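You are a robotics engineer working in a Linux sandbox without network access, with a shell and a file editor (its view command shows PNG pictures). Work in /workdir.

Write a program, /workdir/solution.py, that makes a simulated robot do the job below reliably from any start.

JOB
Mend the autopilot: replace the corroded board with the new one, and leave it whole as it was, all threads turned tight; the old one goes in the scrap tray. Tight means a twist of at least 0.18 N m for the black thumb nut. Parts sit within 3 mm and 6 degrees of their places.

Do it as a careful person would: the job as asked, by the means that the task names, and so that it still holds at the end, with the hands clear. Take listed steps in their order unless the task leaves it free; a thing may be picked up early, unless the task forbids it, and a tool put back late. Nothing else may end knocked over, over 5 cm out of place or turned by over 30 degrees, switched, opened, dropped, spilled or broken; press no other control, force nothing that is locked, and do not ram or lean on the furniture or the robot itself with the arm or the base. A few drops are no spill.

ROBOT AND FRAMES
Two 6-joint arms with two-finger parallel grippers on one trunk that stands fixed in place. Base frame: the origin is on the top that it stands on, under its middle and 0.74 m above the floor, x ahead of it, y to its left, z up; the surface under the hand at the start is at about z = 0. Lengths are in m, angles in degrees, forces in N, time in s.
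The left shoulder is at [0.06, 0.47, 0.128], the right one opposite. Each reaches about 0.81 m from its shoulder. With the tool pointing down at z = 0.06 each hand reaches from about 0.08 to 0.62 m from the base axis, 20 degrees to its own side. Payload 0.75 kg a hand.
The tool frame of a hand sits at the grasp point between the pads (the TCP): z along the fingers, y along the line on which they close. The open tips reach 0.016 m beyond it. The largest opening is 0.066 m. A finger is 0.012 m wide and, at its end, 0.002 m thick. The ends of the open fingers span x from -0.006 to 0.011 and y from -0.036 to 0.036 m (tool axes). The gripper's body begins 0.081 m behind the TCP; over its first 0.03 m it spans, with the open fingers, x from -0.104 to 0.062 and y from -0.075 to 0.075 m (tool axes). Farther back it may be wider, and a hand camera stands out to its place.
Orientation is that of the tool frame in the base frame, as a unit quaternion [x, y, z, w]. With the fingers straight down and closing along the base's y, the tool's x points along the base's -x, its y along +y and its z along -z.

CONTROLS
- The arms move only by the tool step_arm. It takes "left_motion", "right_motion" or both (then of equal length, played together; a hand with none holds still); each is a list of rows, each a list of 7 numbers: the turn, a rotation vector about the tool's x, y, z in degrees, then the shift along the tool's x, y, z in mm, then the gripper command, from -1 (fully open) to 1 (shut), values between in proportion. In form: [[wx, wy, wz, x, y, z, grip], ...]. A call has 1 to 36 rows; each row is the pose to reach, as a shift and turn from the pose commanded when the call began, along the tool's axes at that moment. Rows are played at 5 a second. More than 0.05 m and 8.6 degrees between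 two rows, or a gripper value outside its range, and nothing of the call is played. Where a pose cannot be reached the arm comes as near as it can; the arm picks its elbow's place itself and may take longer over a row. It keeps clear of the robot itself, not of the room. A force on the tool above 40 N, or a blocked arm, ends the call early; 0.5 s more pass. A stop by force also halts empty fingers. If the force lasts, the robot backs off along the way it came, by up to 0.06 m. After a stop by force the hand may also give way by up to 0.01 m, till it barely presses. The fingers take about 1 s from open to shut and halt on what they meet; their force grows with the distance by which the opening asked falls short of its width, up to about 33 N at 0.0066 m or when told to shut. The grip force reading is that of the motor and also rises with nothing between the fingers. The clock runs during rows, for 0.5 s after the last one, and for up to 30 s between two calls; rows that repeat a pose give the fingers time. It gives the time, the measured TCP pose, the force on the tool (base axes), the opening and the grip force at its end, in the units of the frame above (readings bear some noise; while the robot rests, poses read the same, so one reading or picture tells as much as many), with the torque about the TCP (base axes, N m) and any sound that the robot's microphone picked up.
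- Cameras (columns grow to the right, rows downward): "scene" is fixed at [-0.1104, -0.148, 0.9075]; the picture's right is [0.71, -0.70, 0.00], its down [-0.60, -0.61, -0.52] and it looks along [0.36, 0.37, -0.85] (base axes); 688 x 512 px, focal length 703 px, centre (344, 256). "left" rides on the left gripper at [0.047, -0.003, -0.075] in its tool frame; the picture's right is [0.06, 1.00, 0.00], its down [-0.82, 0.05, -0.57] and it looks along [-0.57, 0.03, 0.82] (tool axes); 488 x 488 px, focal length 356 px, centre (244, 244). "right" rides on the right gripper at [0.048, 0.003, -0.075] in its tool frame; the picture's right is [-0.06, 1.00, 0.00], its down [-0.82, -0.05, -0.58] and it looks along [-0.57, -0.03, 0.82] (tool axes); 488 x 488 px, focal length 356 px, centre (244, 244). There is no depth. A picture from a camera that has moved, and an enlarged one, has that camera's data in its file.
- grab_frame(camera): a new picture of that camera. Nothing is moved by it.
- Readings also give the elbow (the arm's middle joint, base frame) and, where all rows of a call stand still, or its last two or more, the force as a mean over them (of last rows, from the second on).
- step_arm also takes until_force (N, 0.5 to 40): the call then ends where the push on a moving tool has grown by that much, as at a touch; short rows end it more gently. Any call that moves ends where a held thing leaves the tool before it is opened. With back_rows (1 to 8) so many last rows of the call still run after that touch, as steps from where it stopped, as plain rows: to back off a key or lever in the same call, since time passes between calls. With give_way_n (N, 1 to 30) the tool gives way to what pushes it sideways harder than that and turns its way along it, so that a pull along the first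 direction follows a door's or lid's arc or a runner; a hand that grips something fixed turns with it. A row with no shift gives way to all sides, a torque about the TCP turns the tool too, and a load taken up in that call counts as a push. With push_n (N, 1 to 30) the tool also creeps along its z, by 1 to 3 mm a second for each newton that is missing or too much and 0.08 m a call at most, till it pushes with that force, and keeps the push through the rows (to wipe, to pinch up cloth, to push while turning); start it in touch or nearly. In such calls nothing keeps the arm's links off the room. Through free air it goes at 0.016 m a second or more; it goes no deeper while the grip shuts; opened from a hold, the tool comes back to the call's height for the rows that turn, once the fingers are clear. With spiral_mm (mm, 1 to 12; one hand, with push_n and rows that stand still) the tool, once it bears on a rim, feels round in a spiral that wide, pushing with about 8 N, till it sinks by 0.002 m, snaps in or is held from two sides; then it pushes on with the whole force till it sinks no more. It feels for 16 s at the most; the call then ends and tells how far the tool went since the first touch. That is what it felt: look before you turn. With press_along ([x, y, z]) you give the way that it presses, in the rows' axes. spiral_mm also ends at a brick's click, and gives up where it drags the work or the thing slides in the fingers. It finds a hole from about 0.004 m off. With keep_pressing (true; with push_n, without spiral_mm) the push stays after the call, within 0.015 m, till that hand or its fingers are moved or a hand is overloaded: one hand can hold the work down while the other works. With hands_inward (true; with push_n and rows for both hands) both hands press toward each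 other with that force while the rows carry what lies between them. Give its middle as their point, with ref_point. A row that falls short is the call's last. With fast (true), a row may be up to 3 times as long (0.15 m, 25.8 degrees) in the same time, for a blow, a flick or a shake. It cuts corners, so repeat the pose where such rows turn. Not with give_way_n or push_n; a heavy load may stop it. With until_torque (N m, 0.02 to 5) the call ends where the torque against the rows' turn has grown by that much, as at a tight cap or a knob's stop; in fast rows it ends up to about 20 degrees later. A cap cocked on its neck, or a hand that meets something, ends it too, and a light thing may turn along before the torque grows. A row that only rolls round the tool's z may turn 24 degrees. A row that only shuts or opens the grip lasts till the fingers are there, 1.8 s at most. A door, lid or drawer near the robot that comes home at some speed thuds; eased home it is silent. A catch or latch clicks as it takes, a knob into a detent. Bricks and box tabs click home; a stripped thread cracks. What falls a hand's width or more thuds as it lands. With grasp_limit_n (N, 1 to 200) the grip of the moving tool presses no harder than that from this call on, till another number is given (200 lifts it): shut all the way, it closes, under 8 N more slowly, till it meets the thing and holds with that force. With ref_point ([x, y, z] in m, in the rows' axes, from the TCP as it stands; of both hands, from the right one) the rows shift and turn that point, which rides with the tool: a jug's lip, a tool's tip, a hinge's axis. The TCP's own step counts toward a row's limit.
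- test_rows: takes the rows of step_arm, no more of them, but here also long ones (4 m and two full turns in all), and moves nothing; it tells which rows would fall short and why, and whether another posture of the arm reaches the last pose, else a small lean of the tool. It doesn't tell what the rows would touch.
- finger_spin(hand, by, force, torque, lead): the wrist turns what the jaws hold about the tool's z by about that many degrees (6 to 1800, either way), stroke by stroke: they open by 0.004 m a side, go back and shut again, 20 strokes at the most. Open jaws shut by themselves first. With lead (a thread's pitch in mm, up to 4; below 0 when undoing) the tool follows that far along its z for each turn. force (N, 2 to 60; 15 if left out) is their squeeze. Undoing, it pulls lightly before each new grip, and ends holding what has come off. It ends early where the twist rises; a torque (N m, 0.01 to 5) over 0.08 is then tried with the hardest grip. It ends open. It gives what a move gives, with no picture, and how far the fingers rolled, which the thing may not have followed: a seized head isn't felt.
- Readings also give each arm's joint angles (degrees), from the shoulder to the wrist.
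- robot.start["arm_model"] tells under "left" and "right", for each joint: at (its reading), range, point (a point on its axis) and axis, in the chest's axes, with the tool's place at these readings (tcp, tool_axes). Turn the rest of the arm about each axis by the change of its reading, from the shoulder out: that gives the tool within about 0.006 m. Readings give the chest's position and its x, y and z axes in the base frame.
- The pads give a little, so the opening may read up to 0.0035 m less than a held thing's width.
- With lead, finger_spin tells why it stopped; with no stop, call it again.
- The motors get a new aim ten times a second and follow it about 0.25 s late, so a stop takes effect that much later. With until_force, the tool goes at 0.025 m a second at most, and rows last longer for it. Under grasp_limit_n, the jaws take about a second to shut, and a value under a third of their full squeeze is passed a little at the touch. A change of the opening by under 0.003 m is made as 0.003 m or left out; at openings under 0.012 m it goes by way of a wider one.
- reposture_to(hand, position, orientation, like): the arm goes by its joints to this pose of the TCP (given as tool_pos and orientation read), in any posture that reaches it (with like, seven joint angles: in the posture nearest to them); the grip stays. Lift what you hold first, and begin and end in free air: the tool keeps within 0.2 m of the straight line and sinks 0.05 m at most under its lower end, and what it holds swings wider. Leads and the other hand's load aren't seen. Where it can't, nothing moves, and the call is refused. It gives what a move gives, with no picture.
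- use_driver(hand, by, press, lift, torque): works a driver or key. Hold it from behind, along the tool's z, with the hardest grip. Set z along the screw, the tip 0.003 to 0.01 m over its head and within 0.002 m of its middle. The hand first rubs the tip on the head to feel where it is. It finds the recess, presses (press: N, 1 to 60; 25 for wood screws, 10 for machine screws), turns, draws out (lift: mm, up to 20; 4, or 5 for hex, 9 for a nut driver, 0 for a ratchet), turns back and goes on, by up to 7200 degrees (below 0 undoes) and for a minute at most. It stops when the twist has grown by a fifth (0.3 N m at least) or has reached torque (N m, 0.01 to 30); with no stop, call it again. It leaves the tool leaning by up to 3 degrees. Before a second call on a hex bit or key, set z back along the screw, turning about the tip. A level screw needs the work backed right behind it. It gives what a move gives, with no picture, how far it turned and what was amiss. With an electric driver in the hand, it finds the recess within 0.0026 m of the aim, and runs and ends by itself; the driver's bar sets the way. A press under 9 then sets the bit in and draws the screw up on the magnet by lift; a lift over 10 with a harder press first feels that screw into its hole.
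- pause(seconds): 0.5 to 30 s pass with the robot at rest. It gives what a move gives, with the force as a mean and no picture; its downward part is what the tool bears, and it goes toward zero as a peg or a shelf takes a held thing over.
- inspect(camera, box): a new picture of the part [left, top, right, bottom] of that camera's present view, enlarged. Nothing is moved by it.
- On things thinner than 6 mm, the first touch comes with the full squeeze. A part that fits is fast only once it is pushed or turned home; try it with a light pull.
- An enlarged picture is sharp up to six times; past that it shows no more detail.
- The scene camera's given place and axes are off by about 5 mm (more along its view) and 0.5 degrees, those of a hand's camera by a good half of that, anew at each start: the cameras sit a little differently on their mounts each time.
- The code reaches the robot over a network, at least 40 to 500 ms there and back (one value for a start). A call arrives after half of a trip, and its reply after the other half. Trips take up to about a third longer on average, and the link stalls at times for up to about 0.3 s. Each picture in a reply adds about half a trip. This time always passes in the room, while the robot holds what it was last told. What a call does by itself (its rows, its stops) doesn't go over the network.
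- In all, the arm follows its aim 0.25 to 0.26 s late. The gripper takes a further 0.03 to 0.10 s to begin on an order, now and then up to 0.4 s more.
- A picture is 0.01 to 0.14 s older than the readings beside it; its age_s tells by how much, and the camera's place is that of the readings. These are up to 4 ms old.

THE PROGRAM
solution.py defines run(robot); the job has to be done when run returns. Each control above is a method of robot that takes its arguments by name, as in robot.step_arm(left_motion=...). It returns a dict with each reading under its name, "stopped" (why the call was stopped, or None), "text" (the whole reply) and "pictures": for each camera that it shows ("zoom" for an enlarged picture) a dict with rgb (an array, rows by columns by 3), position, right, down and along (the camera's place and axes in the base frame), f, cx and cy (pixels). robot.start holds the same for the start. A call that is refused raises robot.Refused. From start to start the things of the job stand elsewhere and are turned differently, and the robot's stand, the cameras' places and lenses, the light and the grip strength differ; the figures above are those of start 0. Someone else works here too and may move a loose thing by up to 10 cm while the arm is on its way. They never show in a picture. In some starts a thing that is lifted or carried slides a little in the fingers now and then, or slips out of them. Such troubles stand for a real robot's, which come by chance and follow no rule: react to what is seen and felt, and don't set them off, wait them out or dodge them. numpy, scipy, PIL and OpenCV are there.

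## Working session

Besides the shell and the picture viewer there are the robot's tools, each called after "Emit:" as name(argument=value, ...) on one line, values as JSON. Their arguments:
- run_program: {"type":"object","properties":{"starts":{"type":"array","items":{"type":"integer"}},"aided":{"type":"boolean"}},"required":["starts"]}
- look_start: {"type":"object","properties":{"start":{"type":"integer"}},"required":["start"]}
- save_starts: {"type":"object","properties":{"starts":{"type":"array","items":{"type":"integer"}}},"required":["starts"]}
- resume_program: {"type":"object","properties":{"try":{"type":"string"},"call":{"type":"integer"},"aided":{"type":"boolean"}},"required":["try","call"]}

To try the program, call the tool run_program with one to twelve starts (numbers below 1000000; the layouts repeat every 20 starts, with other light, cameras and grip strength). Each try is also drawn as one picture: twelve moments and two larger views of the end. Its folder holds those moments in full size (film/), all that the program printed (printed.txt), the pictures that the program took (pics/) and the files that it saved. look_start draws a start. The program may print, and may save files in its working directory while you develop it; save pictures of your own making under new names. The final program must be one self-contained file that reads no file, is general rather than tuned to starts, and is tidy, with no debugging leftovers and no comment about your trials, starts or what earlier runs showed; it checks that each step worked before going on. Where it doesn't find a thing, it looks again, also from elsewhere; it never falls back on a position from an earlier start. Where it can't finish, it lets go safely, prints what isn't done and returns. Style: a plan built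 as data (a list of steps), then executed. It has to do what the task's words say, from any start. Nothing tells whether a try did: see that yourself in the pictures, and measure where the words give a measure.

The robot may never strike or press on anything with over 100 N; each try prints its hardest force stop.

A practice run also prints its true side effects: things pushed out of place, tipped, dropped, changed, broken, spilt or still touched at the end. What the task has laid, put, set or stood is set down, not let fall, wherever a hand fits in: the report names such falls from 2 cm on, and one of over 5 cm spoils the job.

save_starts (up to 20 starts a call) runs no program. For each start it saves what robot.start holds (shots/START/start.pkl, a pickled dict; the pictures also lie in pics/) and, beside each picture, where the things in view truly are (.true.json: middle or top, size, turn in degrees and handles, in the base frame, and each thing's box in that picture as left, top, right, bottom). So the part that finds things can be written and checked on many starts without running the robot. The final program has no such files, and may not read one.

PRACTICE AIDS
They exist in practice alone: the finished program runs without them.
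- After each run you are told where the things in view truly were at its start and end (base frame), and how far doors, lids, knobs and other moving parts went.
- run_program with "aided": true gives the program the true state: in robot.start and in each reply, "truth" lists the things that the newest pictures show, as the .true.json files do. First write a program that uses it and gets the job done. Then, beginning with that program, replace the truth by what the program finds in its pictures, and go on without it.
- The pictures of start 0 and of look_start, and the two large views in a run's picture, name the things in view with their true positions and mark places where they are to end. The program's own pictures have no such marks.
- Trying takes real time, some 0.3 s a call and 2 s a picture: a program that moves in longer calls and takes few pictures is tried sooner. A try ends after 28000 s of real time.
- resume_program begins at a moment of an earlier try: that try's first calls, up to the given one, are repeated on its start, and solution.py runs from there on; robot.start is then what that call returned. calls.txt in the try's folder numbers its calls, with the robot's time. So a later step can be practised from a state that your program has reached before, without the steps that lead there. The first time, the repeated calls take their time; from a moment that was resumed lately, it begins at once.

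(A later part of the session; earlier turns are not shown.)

```bash
cd /workdir; cat src/a_*.py src/b_*.py src/c_*.py
```

```text
"""Mends the autopilot: opens it, swaps the corroded board for the new one and closes it tight.

Lengths are in mm and angles in degrees. Poses are 4 x 4 matrices, often stacks of them.
The job itself is the list PLAN at the end of the file.
"""

from functools import cached_property

import cv2
import numpy as np
from scipy.spatial.transform import Rotation


class Stuck(Exception):
    """A step can't be finished."""


class Mishap(Exception):
    """A try at a step has gone wrong; the step may be tried again."""


# ---------------------------------------------------------------- geometry

UP = np.array([0.0, 0.0, 1.0])
inv = np.linalg.inv
norm = np.linalg.norm


def unit(v):
    return np.asarray(v, float) / norm(v, axis=-1, keepdims=True)


def vector(*parts):
    return np.stack(np.broadcast_arrays(*parts), axis=-1).astype(float)


def grid(*axes):
    return vector(*np.meshgrid(*axes, indexing="ij")).reshape(-1, len(axes))


def spin(turns):
    """Rotation matrices from rotation vectors."""
    turns = np.array(turns, float)
    return Rotation.from_rotvec(turns.reshape(-1, 3), degrees=True).as_matrix().reshape(turns.shape + (3,))


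def pose(place=(0, 0, 0), axes=np.eye(3)):
    T = np.zeros(np.broadcast_shapes(np.shape(place)[:-1], axes.shape[:-2]) + (4, 4))
    T[..., :3, :3], T[..., :3, 3], T[..., 3, 3] = axes, place, 1
    return T


def shift(x=0.0, y=0.0, z=0.0):
    return pose(vector(x, y, z))


def turn(x=0.0, y=0.0, z=0.0):
    return pose(axes=spin(vector(x, y, z)))


def upright(columns):
    """The rotation matrix nearest to these three rounded axes."""
    return Rotation.from_matrix(np.transpose(columns)).as_matrix()


def rotvec(T):
    turns = Rotation.from_matrix(T[..., :3, :3].reshape(-1, 3, 3)).as_rotvec(degrees=True)
    return turns.reshape(T.shape[:-2] + (3,))


def apply(T, points):
    place = T[..., :3, 3] if np.ndim(points) == 1 else T[..., None, :3, 3]
    return np.asarray(points, float) @ np.swapaxes(T[..., :3, :3], -1, -2) + place


def gap(A, B):
    """The shift and the turn, in base axes, that take pose A to pose B."""
    return np.concatenate([B[..., :3, 3] - A[..., :3, 3], rotvec(B @ inv(A))], axis=-1)


def nudge(T, d):
    """Pose T shifted by d[:3] and turned about its own origin by d[3:], in base axes."""
    return pose(T[..., :3, 3] + d[..., :3], spin(d[..., 3:]) @ T[..., :3, :3])


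def near(A, B, distance, angle=180.0):
    d = gap(A, B)
    return norm(d[:3]) < distance and norm(d[3:]) < angle


def yaw_of(T):
    return np.degrees(np.arctan2(T[1, 0] - T[0, 1], T[0, 0] + T[1, 1]))


def flatten(T):
    """The pose nearest to T that stands upright on the table."""
    return shift(*T[:2, 3]) @ turn(z=yaw_of(T))


def lever(arm):
    """How a small shift and turn of one point shows at another, that far from it."""
    L = np.eye(6)
    L[:3, 3:] = np.radians(np.cross(np.eye(3), arm)).T
    return L


def doubt(place, angle, about=(0, 0, 0)):
    """A pose's covariance, from spreads of place and of angle about a point that far from its origin."""
    L = lever(-np.asarray(about, float))
    return L @ np.diag(np.r_[np.broadcast_to(place, 3), np.broadcast_to(angle, 3)] ** 2.0) @ L.T


def sliding(distance, angle):
    """The covariance of a thing that may have slid and turned on the table."""
    return doubt((distance, distance, 0.05), (0.05, 0.05, angle))


DOWN = turn(y=180)


# ---------------------------------------------------------------- shapes

def rounded(width, length, radius, steps=3):
    """The corners of a rectangle with rounded corners, counter-clockwise."""
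    if radius <= 0:
        return np.array([[1, 1], [-1, 1], [-1, -1], [1, -1]]) * [width / 2, length / 2]
    corners = []
    for k, centre in enumerate(rounded(width - 2 * radius, length - 2 * radius, 0)):
        a = (k + np.linspace(0, 1, steps + 1)) * np.pi / 2
        corners.append(centre + radius * np.c_[np.cos(a), np.sin(a)])
    return np.vstack(corners)


def circle(radius, steps=24):
    a = np.arange(steps) * 2 * np.pi / steps
    return radius * np.c_[np.cos(a), np.sin(a)]


def ring(outline, z, at=(0, 0)):
    return np.c_[np.add(outline, at), np.full(len(outline), float(z))]


def box(low, high, T=np.eye(4)):
    """A box as the pose of its middle and its half sizes."""
    return T @ pose(np.add(low, high) / 2), np.subtract(high, low) / 2


def distances(points, boxes):
    """How far each point lies outside the nearest box; negative inside."""
    least = np.full(points.shape[:-1], np.inf)
    for T, half in boxes:
        beyond = np.abs((points - T[:3, 3]) @ T[:3, :3]) - half
        least = np.minimum(least, norm(np.maximum(beyond, 0), axis=-1) + np.minimum(beyond.max(axis=-1), 0))
    return least


class Shape:
    """Convex solids, the edges that they show in a picture, and probes: points of a known colour, its own first."""

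    def __init__(self):
        self.solids, self.boxes, self.probes = [], [], {}
        self.edges = np.zeros((0, 4, 3))
        self.weights = np.zeros((0, 2))

    def _add_edges(self, start, end, first, second, crease, outline):
        rows = np.stack(np.broadcast_arrays(start, end, first, second), axis=1)
        self.edges = np.concatenate([self.edges, rows])
        self.weights = np.concatenate([self.weights, vector(crease, outline, np.zeros(len(rows)))[:, :2]])

    def solid(self, rings, crease=0.3, outline=1.0):
        """A stack of rings; crease and outline weigh its inner edges and its silhouette."""
        rings = np.array(rings, float)
        after = np.roll(rings, -1, axis=1)
        sides = unit(np.cross(after[:-1] - rings[:-1], rings[1:] - rings[:-1]))
        faces = [-UP, *sides, UP]
        for k in range(len(rings)):
            sharp = np.sum(faces[k] * faces[k + 1], axis=-1) < 0.8
            self._add_edges(rings[k], after[k], faces[k], faces[k + 1], crease * sharp, outline)
        for k, side in enumerate(sides):
            before = np.roll(side, 1, axis=0)
            sharp = np.sum(side * before, axis=-1) < 0.5
            self._add_edges(rings[k], rings[k + 1], side, before, crease * sharp, outline)
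        normals, corners = np.vstack([-UP, UP, *sides]), rings.reshape(-1, 3)
        self.solids.append((normals, (corners @ normals.T).max(axis=0)))
        self.boxes.append(box(corners.min(axis=0), corners.max(axis=0)))
        return self

    def block(self, width, length, low, high, radius=0.0, bevel=0.0, at=(0, 0), **weights):
        rings = [ring(rounded(width, length, radius), z, at) for z in (low, high - bevel)]
        if bevel:
            inner = rounded(width - 2 * bevel, length - 2 * bevel, max(radius - bevel, 0.1 * radius))
            rings.append(ring(inner, high, at))
        return self.solid(rings, **weights)

    def rod(self, radius, low, high, bevel=0.0, at=(0, 0), **weights):
        rings = [ring(circle(radius), z, at) for z in (low, high - bevel)]
        if bevel:
            rings.append(ring(circle(radius - bevel), high, at))
        return self.solid(rings, **weights)

    def mark(self, points, normal=UP, weight=1.0):
        """A closed line on a face: the border of a label, the rim of a hole."""
        points = np.array(points, float)
        self._add_edges(points, np.roll(points, -1, axis=0), normal, normal, weight, 0.0)
        return self

    def probe(self, colour, points):
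        self.probes[colour] = np.array(points, float)
        return self

    def join(self, other, T):
        """Adds the solids and edges of another shape that stands at T."""
        edges = other.edges @ T[:3, :3].T
        edges[:, :2] += T[:3, 3]
        self.edges, self.weights = np.concatenate([self.edges, edges]), np.concatenate([self.weights, other.weights])
        for normals, reach in other.solids:
            turned = normals @ T[:3, :3].T
            self.solids.append((turned, reach + turned @ T[:3, 3]))
        self.boxes += [(T @ middle, half) for middle, half in other.boxes]
        return self

    @cached_property
    def frame(self):
        """Points along the edges of its boxes."""
        points = []
        for middle, half in self.boxes:
            marks = grid(*(np.linspace(-1, 1, int(h // 18) + 2) for h in half))
            points.append(apply(middle, marks[np.sum(np.abs(marks) == 1, axis=1) > 1] * half))
        return np.vstack(points)

    def hidden(self, eye, points):
        """Which points the solids hide from the eye; all in the shape's own frame."""
        out = np.zeros(len(points), bool)
        rays = points - eye
        ways = unit(rays)
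        for (normals, reach), (middle, half) in zip(self.solids, self.boxes):
            toward = middle[:3, 3] - eye
            close = np.flatnonzero(~out & (toward @ toward - (ways @ toward) ** 2 < half @ half))
            if len(close):
                slope = rays[close] @ normals.T
                t = (reach - 0.2 - normals @ eye) / np.where(slope == 0, 1e-12, slope)
                enter = np.where(slope < 0, t, 0.0).max(axis=1)
                leave = np.where(slope >= 0, t, 1.0).min(axis=1)
                out[close] = enter < np.minimum(leave, 1.0)
        return out


# ---------------------------------------------------------------- pictures

# Each colour's hue, how far that may be off, and its least and greatest depth.
HUES = {"red": (-3, 20, 0.6, 9.0), "pink": (15, 18, 0.22, 0.6),
        "blue": (131, 20, 0.15, 0.8), "green": (-142, 30, 0.2, 9.0)}
TABLE = grid(np.arange(-40, 520, 10), np.arange(-560, 561, 10), [0])


class View:
    """A picture with its lens, its camera's pose and the colour that the table has in this camera."""

    def __init__(self, picture, white=None):
        self.tone = np.asarray(picture["rgb"], np.float32)
        self.size = np.array(self.tone.shape[1::-1])
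        self.f = float(picture["f"])
        self.centre = np.array([picture["cx"], picture["cy"]], float) - 0.5
        axes = upright([picture["right"], picture["down"], picture["along"]])
        self.pose = pose(np.array(picture["position"]) * 1000, axes)
        self.blockers, self.maps, self.free = [], {}, np.ones(self.size[::-1] + 2, bool)
        self.logs = np.log(cv2.GaussianBlur(self.tone, (0, 0), 1.0) + 6)
        if white is None:
            u, v = self.project(TABLE[self.sees(TABLE)]).astype(int).T
            light = self.logs[v, u].sum(axis=1)
            white = np.median(self.logs[v, u][light >= np.percentile(light, 40)], axis=0)
        self.white = white

    def project(self, points):
        local = (points - self.pose[:3, 3]) @ self.pose[:3, :3]
        return local[..., :2] / np.maximum(local[..., 2:], 1.0) * self.f + self.centre

    def on_table(self, pixels):
        """Where the rays through these pixels meet the table's plane, or end far off."""
        rays = np.c_[(pixels - self.centre) / self.f, np.ones(len(pixels))] @ self.pose[:3, :3].T
        return self.pose[:3, 3] + rays * self.pose[2, 3] / np.maximum(-rays[:, 2:], 0.1)

    def sees(self, points, scene=(), border=3):
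        """Which points lie in the picture, hidden neither by the fingers nor by the scene."""
        pixels, eye = self.project(points), self.pose[:3, 3]
        ok = np.all((pixels > border) & (pixels < self.size - 1 - border), axis=1)
        ok &= (points - eye) @ self.pose[:3, 2] > 10
        for shape, T in [*[(s, self.pose @ L) for s, L in self.blockers], *scene]:
            back = inv(T)
            ok[ok] = ~shape.hidden(apply(back, eye), apply(back, points[ok]))
        return ok

    def mask(self, scene):
        """From now on, colours count only where neither the fingers nor the things of the scene are."""
        free = self.sees(self.on_table(grid(*(np.linspace(4, n - 5, 96) for n in self.size))), scene)
        self.free = np.pad(cv2.resize(free.reshape(96, 96).T.astype(np.float32), tuple(map(int, self.size))) > 0.9, 1)

    @cached_property
    def colours(self):
        """Each pixel's hue, depth of colour, lightness and warmth, all against the table."""
        red, green, blue = cv2.split((self.logs - self.white).astype(np.float32))
        hue, depth = np.degrees(np.arctan2(blue - green, red - green)), np.hypot(red - green, blue - green)
        light = (red + green + blue) / 3
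        u, v = self.project(TABLE[self.sees(TABLE)]).astype(int).T
        grey = light[v, u][(depth[v, u] < 0.1) & (light[v, u] > -0.5)]
        return hue, depth, light - (np.median(grey) if len(grey) > 20 else 0.0), red - blue

    def evidence(self, colour, points):
        """Per point: 1 where it shows the colour, -1 where it shows bare table, 0 where it may be hidden."""
        if colour not in self.maps:
            hue, depth, light, warmth = self.colours
            cream = (np.minimum(light, 0.25) + 3 * warmth > 0.33) & (light > -0.15) & (depth < 0.2)
            bare = (depth < 0.12) & (light > -0.45) & ~cream
            if colour in HUES:
                middle, width, least, most = HUES[colour]
                match = (np.abs(hue - middle) < width) & (depth > least) & (depth < most)
            else:
                black = (light < -0.6) & (depth < 0.16)
                match = {"black": black, "ink": light < -0.15, "cream": cream, "grey": bare}[colour]
            self.maps[colour] = np.pad(np.where(match, 1, -1 * bare), 1).astype(np.int8)
        u, v = np.moveaxis(np.clip(self.project(points) + 1.5, 0, self.size + 1).astype(np.int32), -1, 0)
        return self.maps[colour][v, u] * self.free[v, u]

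    def agreement(self, shape, T):
        """How well the colours in view bear out that the shape stands at T, from -1 to 1."""
        marks = [self.evidence(colour, points[self.sees(points)])
                 for colour, points in ((colour, apply(T, points)) for colour, points in shape.probes.items())]
        return min((float(m.mean()) for m in marks if len(m)), default=0.0)

    def contour(self, shape, T, scene=(), spacing=5.0):
        """The visible edges as points and directions in the shape's frame, with weights."""
        eye = apply(inv(T), self.pose[:3, 3])
        start, end, first, second = shape.edges.transpose(1, 0, 2)
        toward = unit(eye - (start + end) / 2)
        a, b = np.sum(first * toward, axis=1), np.sum(second * toward, axis=1)
        weight = np.where(a * b < 0, shape.weights[:, 1], shape.weights[:, 0] * (np.minimum(a, b) > 0.1))
        pixels = norm(self.project(apply(T, end)) - self.project(apply(T, start)), axis=1)
        total = np.r_[0, np.cumsum(np.minimum(pixels, 1500) * (weight > 0))]
        marks = np.arange(spacing / 2, total[-1], spacing)
        edge = np.searchsorted(total, marks) - 1
        ways = (end - start)[edge]
        points = start[edge] + ways * ((marks - total[edge]) / (total[edge + 1] - total[edge]))[:, None]
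        ok = self.sees(apply(T, points), [(shape, T), *scene])
        return points[ok], ways[ok], weight[edge[ok]]

    def normals(self, T, points, ways):
        along = self.project(apply(T, points + 1e-3 * ways)) - self.project(apply(T, points))
        return np.c_[-along[:, 1], along[:, 0]] / (norm(along, axis=1, keepdims=True) + 1e-12)

    def steps(self, pixels, normals, reach):
        """Along each normal: the offsets of the colour steps within reach, and their strengths."""
        offsets = np.arange(-reach - 3, reach + 3.01, 0.5)
        along = np.c_[normals[:, 1], -normals[:, 0]]
        profile = 0
        for side in (-2, -1, 0, 1, 2):
            taps = ((pixels + side * along)[:, None] + offsets[:, None] * normals[:, None]).astype(np.float32)
            profile = profile + cv2.remap(self.tone, taps[..., 0], taps[..., 1], cv2.INTER_LINEAR,
                                          borderMode=cv2.BORDER_REPLICATE) / 5
        kernel = np.arange(-5, 6) * np.exp(-np.arange(-5, 6) ** 2 / 6.0)
        kernel = (kernel / kernel[kernel > 0].sum()).astype(np.float32)
        slope = norm(cv2.filter2D(profile, -1, kernel[None]), axis=2)[:, 5:-5]
        low, mid, high = slope[:, :-2], slope[:, 1:-1], slope[:, 2:]
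        peak = (mid > low) & (mid >= high)
        fine = 0.25 * (low - high) / np.minimum(low - 2 * mid + high, -1e-9)
        return offsets[6:-6] + fine * peak, mid * peak / (profile[:, 6:-6].mean(axis=2) + 24)

    @cached_property
    def edge_maps(self):
        """For twelve directions, how clearly a colour step runs across each pixel."""
        tone = cv2.GaussianBlur(np.log(self.tone + 24), (0, 0), 1.0)
        gx, gy = (cv2.Sobel(tone, -1, dx, 1 - dx, scale=0.35) for dx in (1, 0))
        xx, xy, yy = (cv2.GaussianBlur((a * b).sum(axis=2), (0, 0), 1.0) for a, b in ((gx, gx), (gx, gy), (gy, gy)))
        maps = []
        for angle in np.arange(12) * np.pi / 12:
            c, s = float(np.cos(angle)), float(np.sin(angle))
            across = np.maximum(xx * c * c + 2 * xy * c * s + yy * s * s, 0)
            clear = np.sqrt(across) - 1.5 * np.sqrt(np.maximum(xx + yy - across, 0))
            maps.append(cv2.GaussianBlur(np.clip(clear / 0.15, 0, 1), (0, 0), 1.5))
        return maps


class Fit:
    """A shape's pose as found in a picture.

    support is the share of its edges that were seen, count is their number, and balance is
    that share among the edges that run across the level direction in which it is lowest.
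    """

    def __init__(self, T, support=0.0, balance=0.0, count=0, information=np.zeros((6, 6))):
        self.pose, self.support, self.balance, self.count, self.information = T, support, balance, count, information

    @property
    def quality(self):
        return (self.support + self.balance) / 2

    @property
    def surplus(self):
        """How many more of its edges were seen than missed."""
        return self.count * (2 - 1 / max(self.support, 0.1))


def flow(view, T, points):
    """The points' pixels, and how these move with the six numbers of a nudge."""
    world = apply(T, points)
    local = apply(inv(view.pose), world)
    lens = np.zeros((len(points), 2, 3))
    lens[:, 0, 0] = lens[:, 1, 1] = 1
    lens[:, :, 2] = -local[:, :2] / local[:, 2:]
    lens = lens * (view.f / local[:, 2])[:, None, None] @ view.pose[:3, :3].T
    return view.project(world), np.dstack([lens, np.radians(np.cross((world - T[:3, 3])[:, None], lens))])


def refine(view, shape, start, prior, covariance, scene, reaches=(7, 4, 2.5)):
    """Pulls the shape's edges onto the nearest colour steps in the view."""
    T, belief = start, inv(covariance)
    for reach in reaches:
        points, ways, weight = view.contour(shape, T, scene, spacing=4.0)
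        if len(points) < 12:
            return Fit(start)
        normals = view.normals(T, points, ways)
        pixels, jacobian = flow(view, T, points)
        slope = np.einsum("ni,nij->nj", normals, jacobian)
        offset, strength = view.steps(pixels, normals, reach)
        best = np.argsort(-strength, axis=1)[:, :3]
        offset, strength = np.take_along_axis(offset, best, 1), np.take_along_axis(strength, best, 1)
        clear = np.clip((strength - 0.04) / 0.14, 0, 1)
        drift, d, rows = gap(prior, T), np.zeros(6), np.arange(len(weight))
        for width in reach * np.array([0.7, 0.5, 0.4, 0.3, 0.25, 0.25]):
            miss = offset - (slope @ d)[:, None]
            trust = clear * (strength / (strength.max(axis=1, keepdims=True) + 1e-9)) / (1 + (miss / width) ** 2) ** 2
            pick = trust.argmax(axis=1)
            w = weight * trust[rows, pick] / max(1.0, width) ** 2
            information = (slope * w[:, None]).T @ slope
            d = np.linalg.solve(information + belief, (slope * w[:, None]).T @ offset[rows, pick] - belief @ drift)
        T = nudge(T, d)
    seen = (clear * np.exp(-(miss / 1.2) ** 2)).max(axis=1)
    angles = np.radians(np.arange(0, 180, 10))
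    across = weight[:, None] * (unit(slope[:, :2] + 1e-9) @ [np.cos(angles), np.sin(angles)]) ** 2
    balance = ((seen @ across + 1) / (across.sum(axis=0) + 3)).min()
    return Fit(T, float(weight @ seen / weight.sum()), float(balance), float(weight @ seen), information)


def guesses(view, shape, prior, covariance, scene, keep=3):
    """The poses within the prior's spread at which the shape's edges meet most colour steps."""
    points, tangents, weight = view.contour(shape, prior, scene, spacing=7.0)
    if len(points) < 10:
        return []
    root = np.linalg.cholesky(covariance)
    _, jacobian = flow(view, prior, points)
    mean = jacobian.mean(axis=0) @ root
    radius = int(np.clip(2.5 * norm(mean, 2), 4, 70))
    _, size, ways = np.linalg.svd((jacobian @ root - mean).reshape(-1, 6) / np.sqrt(len(points)), full_matrices=False)
    counts = np.minimum((2.2 * size[:3] / 3.0 + 0.5).astype(int), (7, 3, 2))
    marks = [np.arange(-n, n + 1) * 2.2 / (n + 0.5) for n in counts]
    maps = [np.pad(m, 3 * radius) for m in view.edge_maps]
    found = []
    for steps in grid(*marks):
        d = steps @ ways[:3]
        d -= np.linalg.pinv(mean, rcond=0.05) @ mean @ d
        T = nudge(prior, root @ d)
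        normals = view.normals(T, points, tangents)
        pixels = np.clip(np.round(view.project(apply(T, points))).astype(int), -2 * radius, view.size + 2 * radius - 1)
        bins = np.round(np.arctan2(normals[:, 1], normals[:, 0]) / np.pi * 12).astype(int) % 12
        score = np.zeros((2 * radius + 1,) * 2, np.float32)
        for (u, v), k, w in zip(pixels + 2 * radius, bins, weight):
            score += np.float32(w) * maps[k][v:v + len(score), u:u + len(score)]
        v, u = np.unravel_index(score.argmax(), score.shape)
        found.append((score.max(), T, np.array([u, v]) - radius))
    poses = []
    for _, T, slide in sorted(found, key=lambda item: -item[0])[:keep]:
        goal = view.project(apply(T, points)) + slide
        for _ in range(3):
            pixels, jacobian = flow(view, T, points)
            A = jacobian.reshape(-1, 6) / np.sqrt(len(points))
            b = (goal - pixels).ravel() / np.sqrt(len(points))
            T = nudge(T, np.linalg.solve(A.T @ A + inv(covariance), A.T @ b - inv(covariance) @ gap(prior, T)))
        poses.append(T)
    return poses


def locate(view, shape, prior, covariance, scene=()):
    """The best fit of the shape's edges near the prior."""
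    starts = [prior, *guesses(view, shape, prior, covariance, scene)]
    fits = [refine(view, shape, T, prior, covariance, scene) for T in starts]
    best = max(fits, key=lambda fit: fit.count * fit.quality ** 2)
    return refine(view, shape, best.pose, prior, covariance, scene, reaches=(4, 2.5, 2))


def scan(view, shape, starts, places, keep=3):
    """Of all starts shifted to all places, the distinct poses at which the probes meet their colours best."""
    score = np.zeros((len(starts), len(places)))
    for colour, points in shape.probes.items():
        for k, probes in enumerate(apply(starts, points)):
            score[k] += view.evidence(colour, places[:, None] + probes).mean(axis=1) / len(shape.probes)
    found = []
    while len(found) < keep and score.size and score.max() > 0.3:
        k, n = np.unravel_index(score.argmax(), score.shape)
        alike = np.outer(norm(gap(starts[k], starts)[:, 3:], axis=1) < 25, norm(places - places[n], axis=1) < 25)
        middle = np.nonzero(alike & (score > score.max() - 0.03))
        k = middle[0][len(middle[0]) // 2]
        found.append(pose(places[middle[1]].mean(axis=0)) @ starts[k])
        score[alike] = -1
    return found


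class Patch:
    """The largest patch of a colour on the table: rays through and round it, marked by what they meet."""

    def __init__(self, view, colour, rng, count=800):
        spots = view.on_table(grid(*(np.arange(0, n, 2) for n in view.size)))
        match = (view.evidence(colour, spots) > 0) & (np.abs(spots[:, :2] - (330, 0)) < (450, 620)).all(axis=1)
        image = match.reshape((view.size + 1) // 2).astype(np.uint8)
        outlines = cv2.findContours(image, cv2.RETR_EXTERNAL, cv2.CHAIN_APPROX_SIMPLE)[0]
        hull = cv2.convexHull(max(outlines, key=cv2.contourArea, default=np.zeros((1, 1, 2), np.int32)))
        image = cv2.fillConvexPoly(np.zeros_like(image), hull, 1)
        around = rng.normal(size=(count, 2)) * rng.choice([1.5, 6, 25], (count, 1))
        cells = np.round(rng.choice(np.argwhere(image), count) + around).astype(int)
        inside = np.pad(image, 1)[tuple(np.clip(cells + 1, 0, np.add(image.shape, 1)).T)]
        spots = view.on_table(2 * cells)
        self.view, self.eye, self.area = view, view.pose[:3, 3], 4.0 * image.sum()
        self.rays = (spots - self.eye).astype(np.float32)
        self.marks = np.where(inside, 1, view.evidence(colour, spots) - 0.4 * view.sees(spots))
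        self.marks *= np.sqrt(self.area) / count

    def score(self, poses, half):
        """How well boxes of that half size cover the patch, and nothing else."""
        back = inv(poses).astype(np.float32)
        slopes = back[:, :3, :3] @ self.rays.T + 1e-6
        middle, reach = -np.float32(apply(back, self.eye))[..., None] / slopes, np.float32(half)[:, None] / abs(slopes)
        return ((middle - reach).max(axis=1) < (middle + reach).min(axis=1)) @ self.marks


def anneal(patches, half, rng, count=400):
    """The pose, however turned, at which a box that lies on or near the table explains the patches best."""
    first = max(patches, key=lambda patch: patch.area)
    axes = Rotation.from_quat(rng.normal(size=(4 * count, 4))).as_matrix()
    heights = np.abs(axes[:, 2]) @ half + rng.exponential(20, len(axes))
    rays = rng.choice(first.rays[first.marks > 0], len(axes))
    poses = pose(first.eye + rays * ((heights - first.eye[2]) / rays[:, 2])[:, None], axes)
    for spread in np.geomspace(25, 0.7, 28):
        lowest = poses[:, 2, 3] - np.abs(poses[:, 2, :3]) @ half
        score = sum(patch.score(poses, half) for patch in patches) - 0.5 * np.maximum(np.abs(lowest - 50) - 54, 0)
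        best = poses[np.argsort(0.01 * lowest - score)[:count // 10]]
        poses = np.r_[best, nudge(np.repeat(best, 9, axis=0), rng.normal(size=(9 * len(best), 6)) * spread)]
    return best[0]
```

```bash
cd /workdir; cat src/d_*.py src/e_*.py
```

```text
# ---------------------------------------------------------------- the things' shapes

STUDS = (76, -76)
SLOTS = (0, 42, -42)
TRAY_FLOOR = 4.0
ON_STAND = shift(z=5)


def fingers_shape(opening, margin=0.0):
    """Both fingers in the tool frame; with a margin, all that the gripper may hide."""
    shape = Shape()
    for side in (-1, 1):
        def section(z, x0, x1, y0, y1):
            outline = rounded(x1 - x0 + 2 * margin, y1 - y0 + 2 * margin, 0)
            return ring(outline, z, ((x0 + x1) / 2, side * (opening + y0 + y1) / 2))
        root, tip = section(-58.3, -28.0, 23.55, 7.41, 33.98), section(15.5 + margin, -1.25, 8.69, -0.07, 1.7)
        shape.solid([root, tip], crease=0)
    return shape


def autopilot_shape():
    """The fixed part; its probes are those of the closed autopilot."""
    shape = Shape().block(79.3, 235.4, 0, 4.2, 6, crease=0, outline=0.5)
    shape.block(100, 194.4, 0, 16, 10.6, 0.8, outline=0.5).block(10, 107.4, 0, 14.7, at=(-55, 0), crease=0.5)
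    shape.block(86, 180, 16, 35.8, 6.2, 3, outline=0.5).mark(ring(rounded(77.5, 171.5, 2.5), 35.8))
    for at in grid([-27, 27], [-108, 108]):
        shape.mark(ring(circle(3.9, 12), 4.6, at), weight=0.5)
    for y in STUDS:
        shape.rod(6.1, 35.8, 86.7, at=(0, y), outline=0.5).rod(3, 86.7, 113, 1, at=(0, y))
    shape.probe("blue", cover_shape().probes["blue"] + (0, 0, 16))
    return shape.probe("green", grid([-56], range(-48, 49, 12), [7]))


def cover_shape():
    shape = Shape().block(94, 188, 0, 88, 10, 2).block(12.7, 70, 88, 108, 1.7, 0.5, outline=0.5)
    label = [(47.4, -65.2, 23.8), (47.4, 65.2, 23.8), (47.4, 65.2, 68.3), (47.4, -65.2, 68.3)]
    for side in (-1, 1):
        shape.mark(np.multiply(label, (side, 1, 1)), (side, 0, 0), 1.5)
    for y in STUDS:
        shape.mark(ring(circle(4, 12), 88, (0, y)))
    top, corners = grid([-39, 0, 39], [-84, -42, 0, 42, 84], [82]), grid([-39, 39], [-84, 84], [8, 45])
    return shape.probe("blue", np.r_[top, corners])


def bar_shape():
    shape = Shape().block(16.15, 170, 0, 12, 2.9, 0.6)
    for y in STUDS:
        shape.mark(ring(circle(5.3, 12), 12, (0, y)))
    shape.probe("cream", grid([0], np.linspace(-66, 66, 13), [6]))
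    return shape.probe("grey", np.r_[grid([-26, 26], [-70, 0, 70], [6]), grid([0], [-104, 104], [6])])


def nut_shape():
    shape = Shape().rod(9.5, 0, 3.5, outline=0.5).rod(13.3, 3.5, 16, crease=0.5).mark(ring(circle(3.3), 16))
    return shape.probe("black", ring(circle(8, 8), 10)).probe("grey", ring(circle(26, 10), 10))


def board_shape():
    """The plug points down; the lettering on the handle reads toward +x."""
    shape = Shape().block(64, 12, 54.7, 66, 0.8, 0.6).block(64, 1.65, 12.1, 54.7, crease=0, outline=0.5)
    plug = [(28.2, 4.1), (-28.2, 4.1), (-24.05, -4.1), (24.05, -4.1)]
    shape.solid([ring(plug, 0), ring(plug, 12.1)], crease=0, outline=0.3)
    return shape.probe("green", np.r_[grid([-28, -24, 24, 28], [0], [57, 62]), grid([-27, 27], [0], [20, 35, 48])])


def stand_shape():
    shape = Shape().block(90.7, 64.6, 0, 14.5, 4.3, 0.7)
    return shape.probe("pink", grid([-38, -19, 0, 19, 38], [-26, -14, 14, 26], [10]))


def tray_shape():
    shape = Shape().solid([ring(rounded(size, size, size / 2 - 48), z) for size, z in ((118, 0), (126, 5), (130, 35))])
    return shape.probe("red", np.r_[grid(*[[-55, -25, 25, 55]] * 2, [28]), grid([-48, 48], [-48, 48], [6])])


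def leaflet_shape():
    """A printed sheet that leans back on its foot; the probes lie on its figures and on blank paper."""
    sheet = Shape().block(420, 305, -2, 0, at=(0, 152.5), crease=1.0)
    for u, v in grid([-151.5, -50.5, 50.5, 151.5], [74, 206]):
        sheet.mark(ring(rounded(101, 132, 0), 0, (u, v)), weight=0.3)
    lean = shift(x=-96.5) @ turn(y=30) @ turn(z=-90) @ turn(x=90)
    ink = [(-170, 205), (-140, 195), (-62, 214), (-38, 202), (54, 213), (-175, 88), (-150, 85), (-125, 62),
           (-15, 126), (25, 95), (50, 85), (76, 64), (122, 76), (150, 66), (180, 56)]
    blank = np.r_[grid([10, 70, 130, 190], [290]), grid([-185, -85, 15, 115], [155]), grid([20, 80, 120, 185], [22]),
                  [(-125, 250), (-150, 255), (45, 250), (75, 125), (125, 105), (180, 105), (-60, 122), (185, 232)]]
    shape = Shape().join(sheet, lean).block(193, 420, 0, 2, crease=0, outline=0)
    return shape.probe("ink", apply(lean, ring(ink, 0))).probe("cream", apply(lean, ring(blank, 0)))


TRUNK = Shape().block(90, 90, 0, 90).join(Shape().block(50, 50, 0, 600), shift(z=70) @ turn(y=-19))
TABLE_AND_ROBOT = [box((-900, -900, -200), (900, 900, 0)), *TRUNK.boxes,
                   *(box((-130, y - 100, 0), (160, y + 100, 100)) for y in (470, -470))]


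# ---------------------------------------------------------------- the arms' joints

JOINTS = [0, 1, 3, 4, 5, 6]


def read_pose(reply, hand):
    axes = Rotation.from_quat(reply[hand + "_orientation"]).as_matrix()
    return pose(np.array(reply[hand + "_tool_pos"]) * 1000, axes)


class Chain:
    """The kinematics of one arm, which stands straight up when all joints read zero."""

    LOW = np.array([-150, -95, 24, -130, 12, -171])
    HIGH = np.array([150, 66, 170, 130, 123, 171])
    COMFORT = np.array([20, 10, 35, 60, 20, 80])

    def __init__(self, start, hand):
        model = start["arm_model"][hand]
        chest = pose(np.array(start["chest position"]) * 1000, upright(start["chest axes"]))
        self.points = apply(chest, np.array(model["point"])[JOINTS] * 1000)
        self.axes = unit(np.array(model["axis"])[JOINTS] @ chest[:3, :3].T)
        self.tool = chest @ pose(np.array(model["tcp"]) * 1000, upright(model["tool_axes"]))
        self.tool, self.points, self.axes = self.frames(-np.array(model["at"])[JOINTS])
        self.sense = np.sign(self.axes[0, 2])
        self.shoulder, self.wrist = self.points[1], apply(inv(self.tool), self.points[4])

    def frames(self, q):
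        """The tool's pose, and each joint's point and axis."""
        T, points, axes = np.eye(4), [], []
        for point, axis, R in zip(self.points, self.axes, np.moveaxis(spin(self.axes * q[..., None]), -3, 0)):
            T = T @ pose(point - R @ point, R)
            points.append(apply(T, point))
            axes.append(T[..., :3, :3] @ axis)
        return T @ self.tool, np.stack(points, axis=-2), np.stack(axes, axis=-2)

    def forward(self, q):
        return self.frames(q)[0]

    def _solve(self, goal):
        x, y, z = np.moveaxis(apply(goal, self.wrist) - self.shoulder, -1, 0)
        upper = self.points[2] - self.shoulder
        a, b, crook = norm(upper), norm(self.points[4] - self.points[2]), np.arctan2(upper[0], upper[2])
        bend = np.arccos(np.clip((x * x + y * y + z * z - a * a - b * b) / (2 * a * b), -1, 1))
        heading = np.degrees(np.arctan2(y, x))
        lean = np.degrees(np.arctan2(np.hypot(x, y), z) - np.arctan2(b * np.sin(bend), a + b * np.cos(bend)) - crook)
        elbow = np.degrees(bend + crook)
        R = turn(y=-lean - elbow) @ turn(z=-heading) @ goal
        wrist = np.degrees([np.arctan2(R[..., 1, 2], R[..., 0, 2]), np.arccos(np.clip(R[..., 2, 2], -1, 1)),
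                            np.arctan2(R[..., 2, 1], -R[..., 2, 0])])
        return vector(heading, lean, elbow, *wrist) * (self.sense, 1, 1, self.sense, 1, self.sense)

    def solve(self, goal):
        """The joint angles that reach the goal, elbow up; out of reach, the arm is left straight."""
        return self._solve(goal @ inv(self.forward(self._solve(goal))) @ goal)

    def strain(self, q):
        """How near a posture is to the joints' limits; infinite beyond them."""
        spare = np.minimum(q - self.LOW, self.HIGH - q) / self.COMFORT
        return np.where(spare < 0, np.inf, np.maximum(1 - spare, 0) ** 2).sum(axis=-1)

    def within_reach(self, T, reach=575.0):
        """The pose drawn in toward the shoulder, on its level, till the wrist is no farther than that."""
        out = apply(T, self.wrist) - self.shoulder
        most = np.sqrt(np.maximum(np.square(reach) - out[..., 2] ** 2, 150.0 ** 2))
        return pose(out * (1, 1, 0) * np.minimum(most / norm(out[..., :2], axis=-1) - 1, 0)[..., None]) @ T

    def mechanics(self, q):
        """The tool's pose, its Jacobian, and the joints' torques (N m) from the arm's weight and from 1 kg held."""
        T, points, axes = self.frames(q)
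        tip = T[..., :3, 3]

        def weight(place, links):
            return 9.81e-3 * np.sum(np.cross(points - place[..., None, :], UP) * axes, axis=-1) * (np.arange(6) < links)

        own = (0.9 * weight((points[..., 1, :] + 3 * points[..., 2, :]) / 4, 2) + 0.7 * weight(points[..., 3, :], 3)
               + 0.4 * weight(points[..., 4, :], 4) + 0.8 * weight(apply(T, (0, 0, -110)), 6))
        columns = np.concatenate([np.radians(np.cross(axes, tip[..., None, :] - points)), axes], axis=-1)
        return T, np.swapaxes(columns, -1, -2), own, weight(tip, 6)


class Skew:
    """How an arm's true tool pose lies from its reading: a Gaussian process, fed by pictures."""

    def __init__(self, chain):
        self.chain = chain
        self.places, self.values, self.noises = [], [], []
        self.gram = self.solver = np.zeros((0, 0))
        self.postures, self.bumps, self.trend = np.zeros((0, 6)), np.zeros((0, 6)), np.zeros(21)

    def _place(self, q, payload):
        """The posture, its Jacobian, and the effects of joint offsets, the stand, the hand and the load."""
        T, J, _, held = self.chain.mechanics(q)
        stand, hand = np.zeros(J.shape[:-1] + (3,)), np.zeros(J.shape)
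        stand[..., 0, 0], stand[..., 1, 1], stand[..., 5, 2] = 12.0, 12.0, 1.0
        stand[..., :3, 2] = np.radians(np.cross(UP, T[..., :3, 3] - (300, 0, 0)))
        hand[..., :3, :3], hand[..., 3:, 3:] = T[..., :3, :3] * (0.3, 0.3, 0.8), T[..., :3, :3] * 0.3
        load = J * (payload * held * (0, 0.2, 0.2, 0.5, 0.5, 0))[..., None, :]
        return q, J, np.concatenate([2.0 * J, stand, hand, load], axis=-1)

    @staticmethod
    def _likeness(apart):
        own, shared = np.exp(-(apart / 50) ** 2), np.exp(-np.sum((apart / 25) ** 2, axis=-1, keepdims=True))
        return 0.5 ** 2 * own + 0.2 ** 2 * shared

    def _kernel(self, a, b):
        return (a[1] * self._likeness(a[0] - b[0])) @ b[1].T + a[2] @ b[2].T

    def _cross(self, place):
        return np.hstack([np.zeros((6, 0))] + [self._kernel(place, other) for other in self.places])

    def mean(self, q, payload):
        _, J, effects = self._place(q, payload)
        offsets = np.sum(self._likeness(q[..., None, :] - self.postures) * self.bumps, axis=-2)
        return (J @ offsets[..., None])[..., 0] + effects @ self.trend

    def covariance(self, q, payload):
        place = self._place(q, payload)
        cross = self._cross(place)
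        return self._kernel(place, place) - cross @ self.solver @ cross.T

    def learn(self, q, payload, value, noise):
        """Adds a sighting; the newest counts most."""
        place = self._place(q, payload)
        cross = self._cross(place)
        self.gram = np.block([[self.gram, cross.T], [cross, self._kernel(place, place)]])
        for store, item in ((self.places, place), (self.values, value), (self.noises, noise)):
            store.append(item)
        total = self.gram.copy()
        for k, (other, own) in enumerate(zip(self.places, self.noises)):
            newest = np.array_equal(other[0], q)
            total[6 * k:6 * k + 6, 6 * k:6 * k + 6] += own + (doubt(0.1, 0.04) if newest else doubt(0.5, 0.2))
        self.solver = inv(total)
        weights = (self.solver @ np.concatenate(self.values)).reshape(-1, 6)
        self.postures = np.array([other[0] for other in self.places])
        self.bumps = np.array([w @ other[1] for w, other in zip(weights, self.places)])
        self.trend = sum(w @ other[2] for w, other in zip(weights, self.places))
```

```bash
cd /workdir; cat src/f_*.py
```

```text
# ---------------------------------------------------------------- an arm

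WIDE_OPEN = 66.0
FINGER = np.array([(1, 1.5, 14, 2), (6.5, 1.5, 14, 2), (-1.5, 4, 4, 4), (7, 4, 4, 4),
                   (-5, 8, -12, 6.5), (8, 8, -12, 6.5), (-9, 13.5, -32, 10), (9, 13.5, -32, 10),
                   (-14, 20, -58, 15), (10, 20, -58, 15)])
PALM = np.r_[grid([-42, 0, 42], [-55, 0, 55], [-101], [21]), grid([-82], [0], [-104, -135], [26]),
             [(47, 0, -85, 18), (0, 0, -145, 45), (0, 0, -195, 50)]]


def hand_spheres(opening):
    """Spheres (x, y, z, radius) in the tool frame that cover the hand."""
    finger = FINGER + (0, opening / 2, 0, 0)
    return np.r_[finger, finger * (1, -1, 1, 1), PALM]


def paced(steps):
    """Shares of a way, none longer than one in so many steps, with a soft start and end."""
    count = int(np.ceil(steps)) + 2
    speed = np.minimum(np.minimum(np.arange(count) + 1, count - np.arange(count)), 3)
    return (np.cumsum(speed) / speed.sum())[:, None]


class Arm:
    """One arm, moved in true poses. Its commands allow for the joints' sag and friction.

    A joint comes to rest short of its command by its slack, on the side that it came from.
    astray is how far the present command lies from the one that this model gives for the present posture.
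    """

    SAG = np.array([0.0, 0.12, 0.12, 0.7, 0.7, 0.0])
    GIVE = np.array([0.25, 0.22, 0.33, 0.7, 0.7, 0.7])
    JITTER = np.array([0.07, 0.12, 0.15, 0.12, 0.18, 0.12])

    def __init__(self, robot, hand):
        self.robot, self.hand = robot, hand
        self.chain = Chain(robot.start, hand)
        self.skew = Skew(self.chain)
        self.slack = np.array([0.3, 0.65, 0.5, 0.12, 0.12, 0.3])
        self.side, self.astray = np.zeros(6), np.zeros(6)
        self.unsure = np.array([np.diag([1.0, (0.4 * width) ** 2]) for width in self.slack])
        self.grip, self.load, self.held_width = -1.0, None, 0.0
        self.hold, self.anchor, self.jarred = np.eye(4), np.eye(4), False
        self._read(robot.start)
        view = View(robot.start["pictures"][hand])
        self.white = view.white
        self.mount, self.mount_support = inv(read_pose(robot.start, hand)) @ view.pose, 0.65
        self._measure_mount(view)

    # ---- where it is

    def _read(self, reply):
        rough = np.array(reply[self.hand + "_joint angles"])[JOINTS]
        exact = self.chain.solve(read_pose(reply, self.hand))
        self.q = exact if np.abs(exact - rough).max() < 3 else rough
        self.opening = reply[self.hand + "_opening"] * 1000
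        self.twist = -float(np.array(reply[self.hand + "_torque"]) @ read_pose(reply, self.hand)[:3, 2])
        self.heard = " ".join(line for line in reply["text"].splitlines() if line.startswith("heard"))

    @property
    def payload(self):
        return self.load.mass if self.load else 0.0

    @property
    def pose(self):
        return self.pose_at(self.q)

    @property
    def roll(self):
        """The last joint's angle about the tool's z."""
        return self.q[5] * self.chain.sense

    def pose_at(self, q):
        return nudge(self.chain.forward(q), self.skew.mean(q, self.payload))

    def joints_for(self, goal, rounds=3):
        """The joint readings at which the tool truly stands at the goal."""
        q = self.chain.solve(goal)
        for _ in range(rounds):
            q = self.chain.solve(nudge(goal, -self.skew.mean(q, self.payload)))
        return q

    def body(self, tool, q, opening):
        """The centres and radii of spheres that cover the hand and the forearm."""
        spheres = hand_spheres(opening)
        elbow, wrist = self.chain.frames(q)[1][..., 2:3, :], apply(tool, self.chain.wrist[None])
        forearm = wrist + (elbow - wrist) * np.array([[0.25], [0.5], [0.75]])
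        return np.concatenate([apply(tool, spheres[:, :3]), forearm], axis=-2), np.r_[spheres[:, 3], 45, 35, 35]

    def room(self, tool, q, boxes, opening, spare=0.0):
        """The least clearance from the boxes, as a share of that wanted: little at the tips, more farther back."""
        centres, radii = self.body(tool, q, opening)
        back = 16 - apply(inv(tool), centres)[..., 2]
        return ((distances(centres, boxes) - radii) / (spare + np.clip(2 + 0.25 * back, 2, 35))).min(axis=-1)

    # ---- commands

    def _aim(self, q, side):
        """The joint command under which the arm comes to rest at q."""
        _, _, own, held = self.chain.mechanics(q)
        return q - self.SAG * own - self.GIVE * self.payload * held + side * self.slack

    @property
    def command(self):
        return self._aim(self.q, self.side) + self.astray

    def _note(self, command):
        self.astray = command - self._aim(self.q, self.side)

    def _forget(self):
        """After a call that has changed the command in a way of its own."""
        self.astray = np.zeros(6)
        self.unsure[:, 0, 0] += 1.0

    def _adapt(self, command, moved, travelled):
        """A Kalman step per joint on the offset of the command and on the slack."""
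        self._note(command)
        for j, P in enumerate(self.unsure):
            P += np.diag([0.03 ** 2 + (travelled / 120) ** 2, 0.005 ** 2 + (travelled / 4000) ** 2])
            if not moved[j] and self.astray[j] * self.side[j] <= 0:
                self.astray[j] = np.clip(self.astray[j], -2 * self.slack[j], 2 * self.slack[j])
                continue
            row = np.array([1.0, self.side[j]])
            gain = P @ row / (row @ P @ row + self.JITTER[j] ** 2)
            P -= np.outer(gain, row @ P)
            self.slack[j] = np.clip(self.slack[j] + gain[1] * self.astray[j], 0.02, 1.4)
            self.astray[j] *= 1 - gain @ row

    def _step(self, rows, **options):
        """One call of step_arm. Returns why it stopped, if it did."""
        try:
            reply = self.robot.step_arm(**{self.hand + "_motion": np.asarray(rows, float).tolist()}, **options)
        except self.robot.Refused as refusal:
            raise Mishap(f"a move of the {self.hand} arm was refused: {refusal}") from refusal
        self._read(reply)
        if reply["stopped"]:
            self._forget()
        thing = self.load
        if thing and (self.opening < self.held_width - 4 or "left the tool" in (reply["stopped"] or "")):
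            thing.lose(self.pose @ self.hold, slipped=True)
            self.carry(None)
            raise Mishap(f"the {thing.name} slipped out of the fingers")
        return reply["stopped"]

    def _play(self, joints, sides, free=True, **options):
        """Runs through joint angles, each with the sides of the slack to take up; free means in free air."""
        for first in range(0, len(joints), 32):
            part, side = joints[first:first + 32], sides[first:first + 32]
            aims, before = np.vstack([self.command, self._aim(part, side)]), self.q
            d = gap(self.chain.forward(aims[:-1]), self.chain.forward(aims[1:]))
            counts = np.maximum(norm(d[:, :3], axis=1) / 47, norm(d[:, 3:], axis=1) / 8.2).astype(int) + 1
            steps = np.vstack([np.linspace(a, b, n + 1)[1:] for a, b, n in zip(aims, aims[1:], counts)])
            steps = inv(self.chain.forward(aims[0])) @ self.chain.forward(steps)
            stopped = self._step(np.c_[rotvec(steps), steps[:, :3, 3], np.full(len(steps), self.grip)], **options)
            if stopped:
                self.side = side[norm(part - self.q, axis=1).argmin()]
                if "until_force" not in options:
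                    raise Mishap(f"the {self.hand} arm met something in its way")
                self._note(self._aim(self.q, 0))
                return stopped
            self.side = side[-1]
            if free:
                moved = self.q * self.side > (np.vstack([before, part]) * self.side).min(axis=0) + 0.05
                self._adapt(aims[-1], moved, norm(gap(self.chain.forward(before), self.chain.forward(self.q))))
            else:
                self._note(aims[-1])
        return None

    def _follow(self, joints, **options):
        """Runs through joint angles, taking up each joint's slack as it turns round."""
        joints = np.vstack([joints, joints[-1]])
        side, farthest, sides = self.side, self.q, []
        for q, ahead in zip(joints, np.vstack([joints[1:], joints[-1]])):
            turned = ((ahead - farthest) * side <= 0) & (np.abs(ahead - farthest) > 0.12)
            side = np.where(turned, np.sign(ahead - farthest), side)
            farthest = np.where((q - farthest) * side > 0, q, farthest)
            sides.append(side)
        return self._play(joints, np.array(sides), **options)

    def work(self, rows, **options):
        """Plays rows in the tool's axes, in touch with something."""
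        command, before, self.grip = self.command, self.q, rows[-1][6]
        stopped = self._step(rows, **options)
        self.side = np.where(np.abs(self.q - before) > 0.3, np.sign(self.q - before), self.side)
        if not stopped:
            self._note(self.chain.solve(self.chain.forward(command) @ pose(rows[-1][3:6], spin(rows[-1][:3]))))
        return stopped

    # ---- moves

    def _reachable(self, goal):
        q = self.joints_for(goal)
        if q[2] < 18 or abs(q[5]) > 174 or q[4] > 125:
            raise Mishap(f"the {self.hand} arm can't reach that far")
        return q

    def glide(self, goal, pace=12.0, **options):
        """Moves along the straight line."""
        start = self.chain.forward(self.q)
        d = gap(start, self.chain.forward(self._reachable(goal)))
        shares = paced(max(norm(d[:3]) / pace, norm(d[3:]) / 5))
        return self._follow(self.chain.solve(nudge(start, d * shares)), **options)

    def travel(self, goal, boxes):
        """Moves by the joints, rising and drawing in as far as it takes to keep clear of the boxes."""
        end, choices = self._reachable(goal), grid([0, 50, 110, 190], [0, 50, 110, 190], [590, 460])
        vias = [self.joints_for(self.chain.within_reach(shift(z=choices[:, k]) @ T, choices[:, 2]), 1)
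                for k, T in enumerate((self.pose, goal))]
        for k, own in enumerate((self.q, end)):
            vias[k][(choices[:, k] == 0) & (choices[:, 2] > 500)] = own
            beyond = np.isinf(self.chain.strain(vias[k]))
            vias[k][beyond] = own - np.outer(choices[beyond, k] / 5, (0, 1, 0, 0, 0, 0))
        routes = np.stack(np.broadcast_arrays(self.q, *vias, end), axis=1)
        q = routes[:, :-1, None] + np.diff(routes, axis=1)[:, :, None] * np.linspace(0, 1, 20)[:, None]
        tools = self.pose_at(q)
        room = self.room(tools, q, boxes, self.opening, spare=20)
        if self.load:
            room = np.minimum(room, distances(apply(tools @ self.hold, self.load.shape.frame), boxes).min(axis=-1) / 30)
        d = gap(tools[:, :, :-1], tools[:, :, 1:])
        steps = np.maximum(norm(d[..., :3], axis=-1) / 30, norm(d[..., 3:], axis=-1) / 6.5)
        cost = np.sum((steps + 0.02) * (1 + 40 * np.maximum(1 - room[..., 1:], 0) ** 2), axis=(1, 2))
        best = np.argmin(cost + 2 * np.sum(steps.sum(axis=2) > 0, axis=1))
        if room[best].min() < min(0, room[best, 0, 0] - 0.1):
            raise Mishap(f"the {self.hand} arm finds no clear way")
        legs = zip(routes[best], routes[best, 1:], steps[best].max(axis=1) * 19)
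        self._follow(np.vstack([a + (b - a) * paced(n) for a, b, n in legs if n > 0] or [end]))

    def settle(self, goal, within):
        """Comes to rest at the goal with every joint's slack taken up for a move down; it asks less with each try."""
        q, onward = self._reachable(goal), self.joints_for(shift(z=-10) @ goal)
        side = np.where(np.abs(onward - q) > 0.12, np.sign(onward - q), np.where(self.side == 0, 1.0, self.side))
        for limit in within * 1.2 ** np.arange(7):
            miss = gap(self.pose, goal)
            if norm(miss[:2]) < limit and abs(miss[2]) < 1 + limit and norm(miss[3:]) < 0.8 * limit:
                return
            back = ((q - self.q) * side < -0.05) | (self.side != side)
            behind = np.where(back, q - 0.4 * side, self.q)
            sides = [np.where(back, -side, side)] * 2 + [side] * 4
            self._play(np.array([behind] * 3 + [(behind + q) / 2, q, q]), np.array(sides))

    def lower(self, goal, depths=(5, 11, 17)):
        """Goes down till something bears the load. Returns how far above the goal it ends."""
        self.jarred = True
        for depth in depths:
            stopped = self.glide(shift(z=-depth) @ goal, pace=5, free=False, until_force=14)
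            height = self.pose[2, 3] - goal[2, 3]
            if stopped or height + depth > 2.5:
                break
        return height

    def press(self, newtons):
        """Bears straight down with about that force where the tool is; with none, no joint presses either way."""
        side, held = self.side, self.chain.mechanics(self.q)[3]
        now = self.q + self.command - self._aim(self.q, 0)
        then = self.q + self.GIVE * held * newtons / 9.81
        self._play(now + (then - now) * np.array([[0.35], [0.7], [1], [1], [1]]), np.zeros((5, 6)), free=False)
        command, self.side = self.command, side
        self._note(command)

    def carry(self, thing, hold=np.eye(4)):
        """Notes what the hand holds from now on, and where."""
        command = self.command
        self.load, self.held_width = thing, self.opening
        self.hold, self.anchor, self.jarred = hold, hold, False
        self._note(command)

    def fingers_to(self, opening):
        if opening == 0 or abs(opening - self.opening) > 2:
            self.work([[0] * 6 + [1 - 2 * opening / WIDE_OPEN]])

    def roll_to(self, roll, rise=(0, 0, 0), **options):
        """Rolls the tool to that angle of the last joint, and shifts the command by rise, in base axes."""
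        by, move = roll - self.roll, self.pose[:3, :3].T @ rise
        count = int(np.ceil(abs(by) / 23.5))
        shares = [*np.linspace(0, 1, count + 1)[1:], 1, 1]
        return self.work([[0, 0, by * share, *(move * share), self.grip] for share in shares], **options)

    # ---- its camera

    def look(self):
        view = View(self.robot.grab_frame(camera=self.hand)["pictures"][self.hand], self.white)
        if self.mount_support < 0.8 and not self.load:
            self._measure_mount(view)
        view.pose = self.pose @ self.mount
        view.blockers = [(fingers_shape(self.opening, 0.8), inv(self.mount))]
        if self.load:
            self._measure_hold(view)
            view.blockers.append((self.load.shape, inv(self.mount) @ self.hold))
        return view

    def _measure_mount(self, view):
        """Finds by the edges of both fingers how the camera sits on the hand."""
        view.pose = self.mount
        for spread in (4.0, 8.0):
            fit = locate(view, fingers_shape(self.opening), np.eye(4), doubt(spread, 0.3, view.pose[:3, 3]))
            if fit.support > self.mount_support:
                self.mount, self.mount_support = inv(fit.pose) @ view.pose, fit.support

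    def _measure_hold(self, view):
        """Finds how the load lies between the pads. It may have slid down; that it has swung needs clear signs."""
        tool, anchor = self.pose, self.anchor
        axes = np.kron(np.eye(2), tool[:3, :3])
        best, margin = Fit(tool @ self.hold, 0.4, 0.3), 0.0
        for slide, swing in ((0.4, 0.25), (2.5, 3.0), (7.0, 10.0)):
            spread = doubt((slide, 0.4, slide), (0.7, swing, 0.7), (0, 0, 10) - anchor[:3, 3])
            fit = locate(view, self.load.shape, tool @ anchor, axes @ spread @ axes.T + doubt((0, 0, 5), 0))
            if fit.quality > best.quality + margin:
                best, self.hold = fit, inv(tool) @ fit.pose
                self.anchor = self.hold if margin else anchor
            if best.quality > (0.58 if margin else 0.7 + self.jarred):
                break
            margin = 0.02 if self.jarred else 0.1
        self.jarred = False

    def blur(self, T):
        """The covariance with which a thing at T seems out of place for want of knowing the tool's true pose."""
        L = lever(T[:3, 3] - self.pose[:3, 3])
        return L @ (2.0 * self.skew.covariance(self.q, self.payload) + doubt(1.0, 0.4)) @ L.T

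    def correct(self, view, fit, T, spread):
        """Learns the tool's true pose from the fit of a thing that stands at T, within that spread."""
        tool = self.pose
        back = inv(lever(T[:3, 3] - tool[:3, 3]))
        noise = back @ (inv(fit.information / 4 + inv(doubt(30, 10))) + spread) @ back.T
        self.skew.learn(self.q, self.payload, gap(self.chain.forward(self.q), T @ inv(fit.pose) @ tool), noise)
        view.pose, fit.pose = self.pose @ self.mount, self.pose @ inv(tool) @ fit.pose
```

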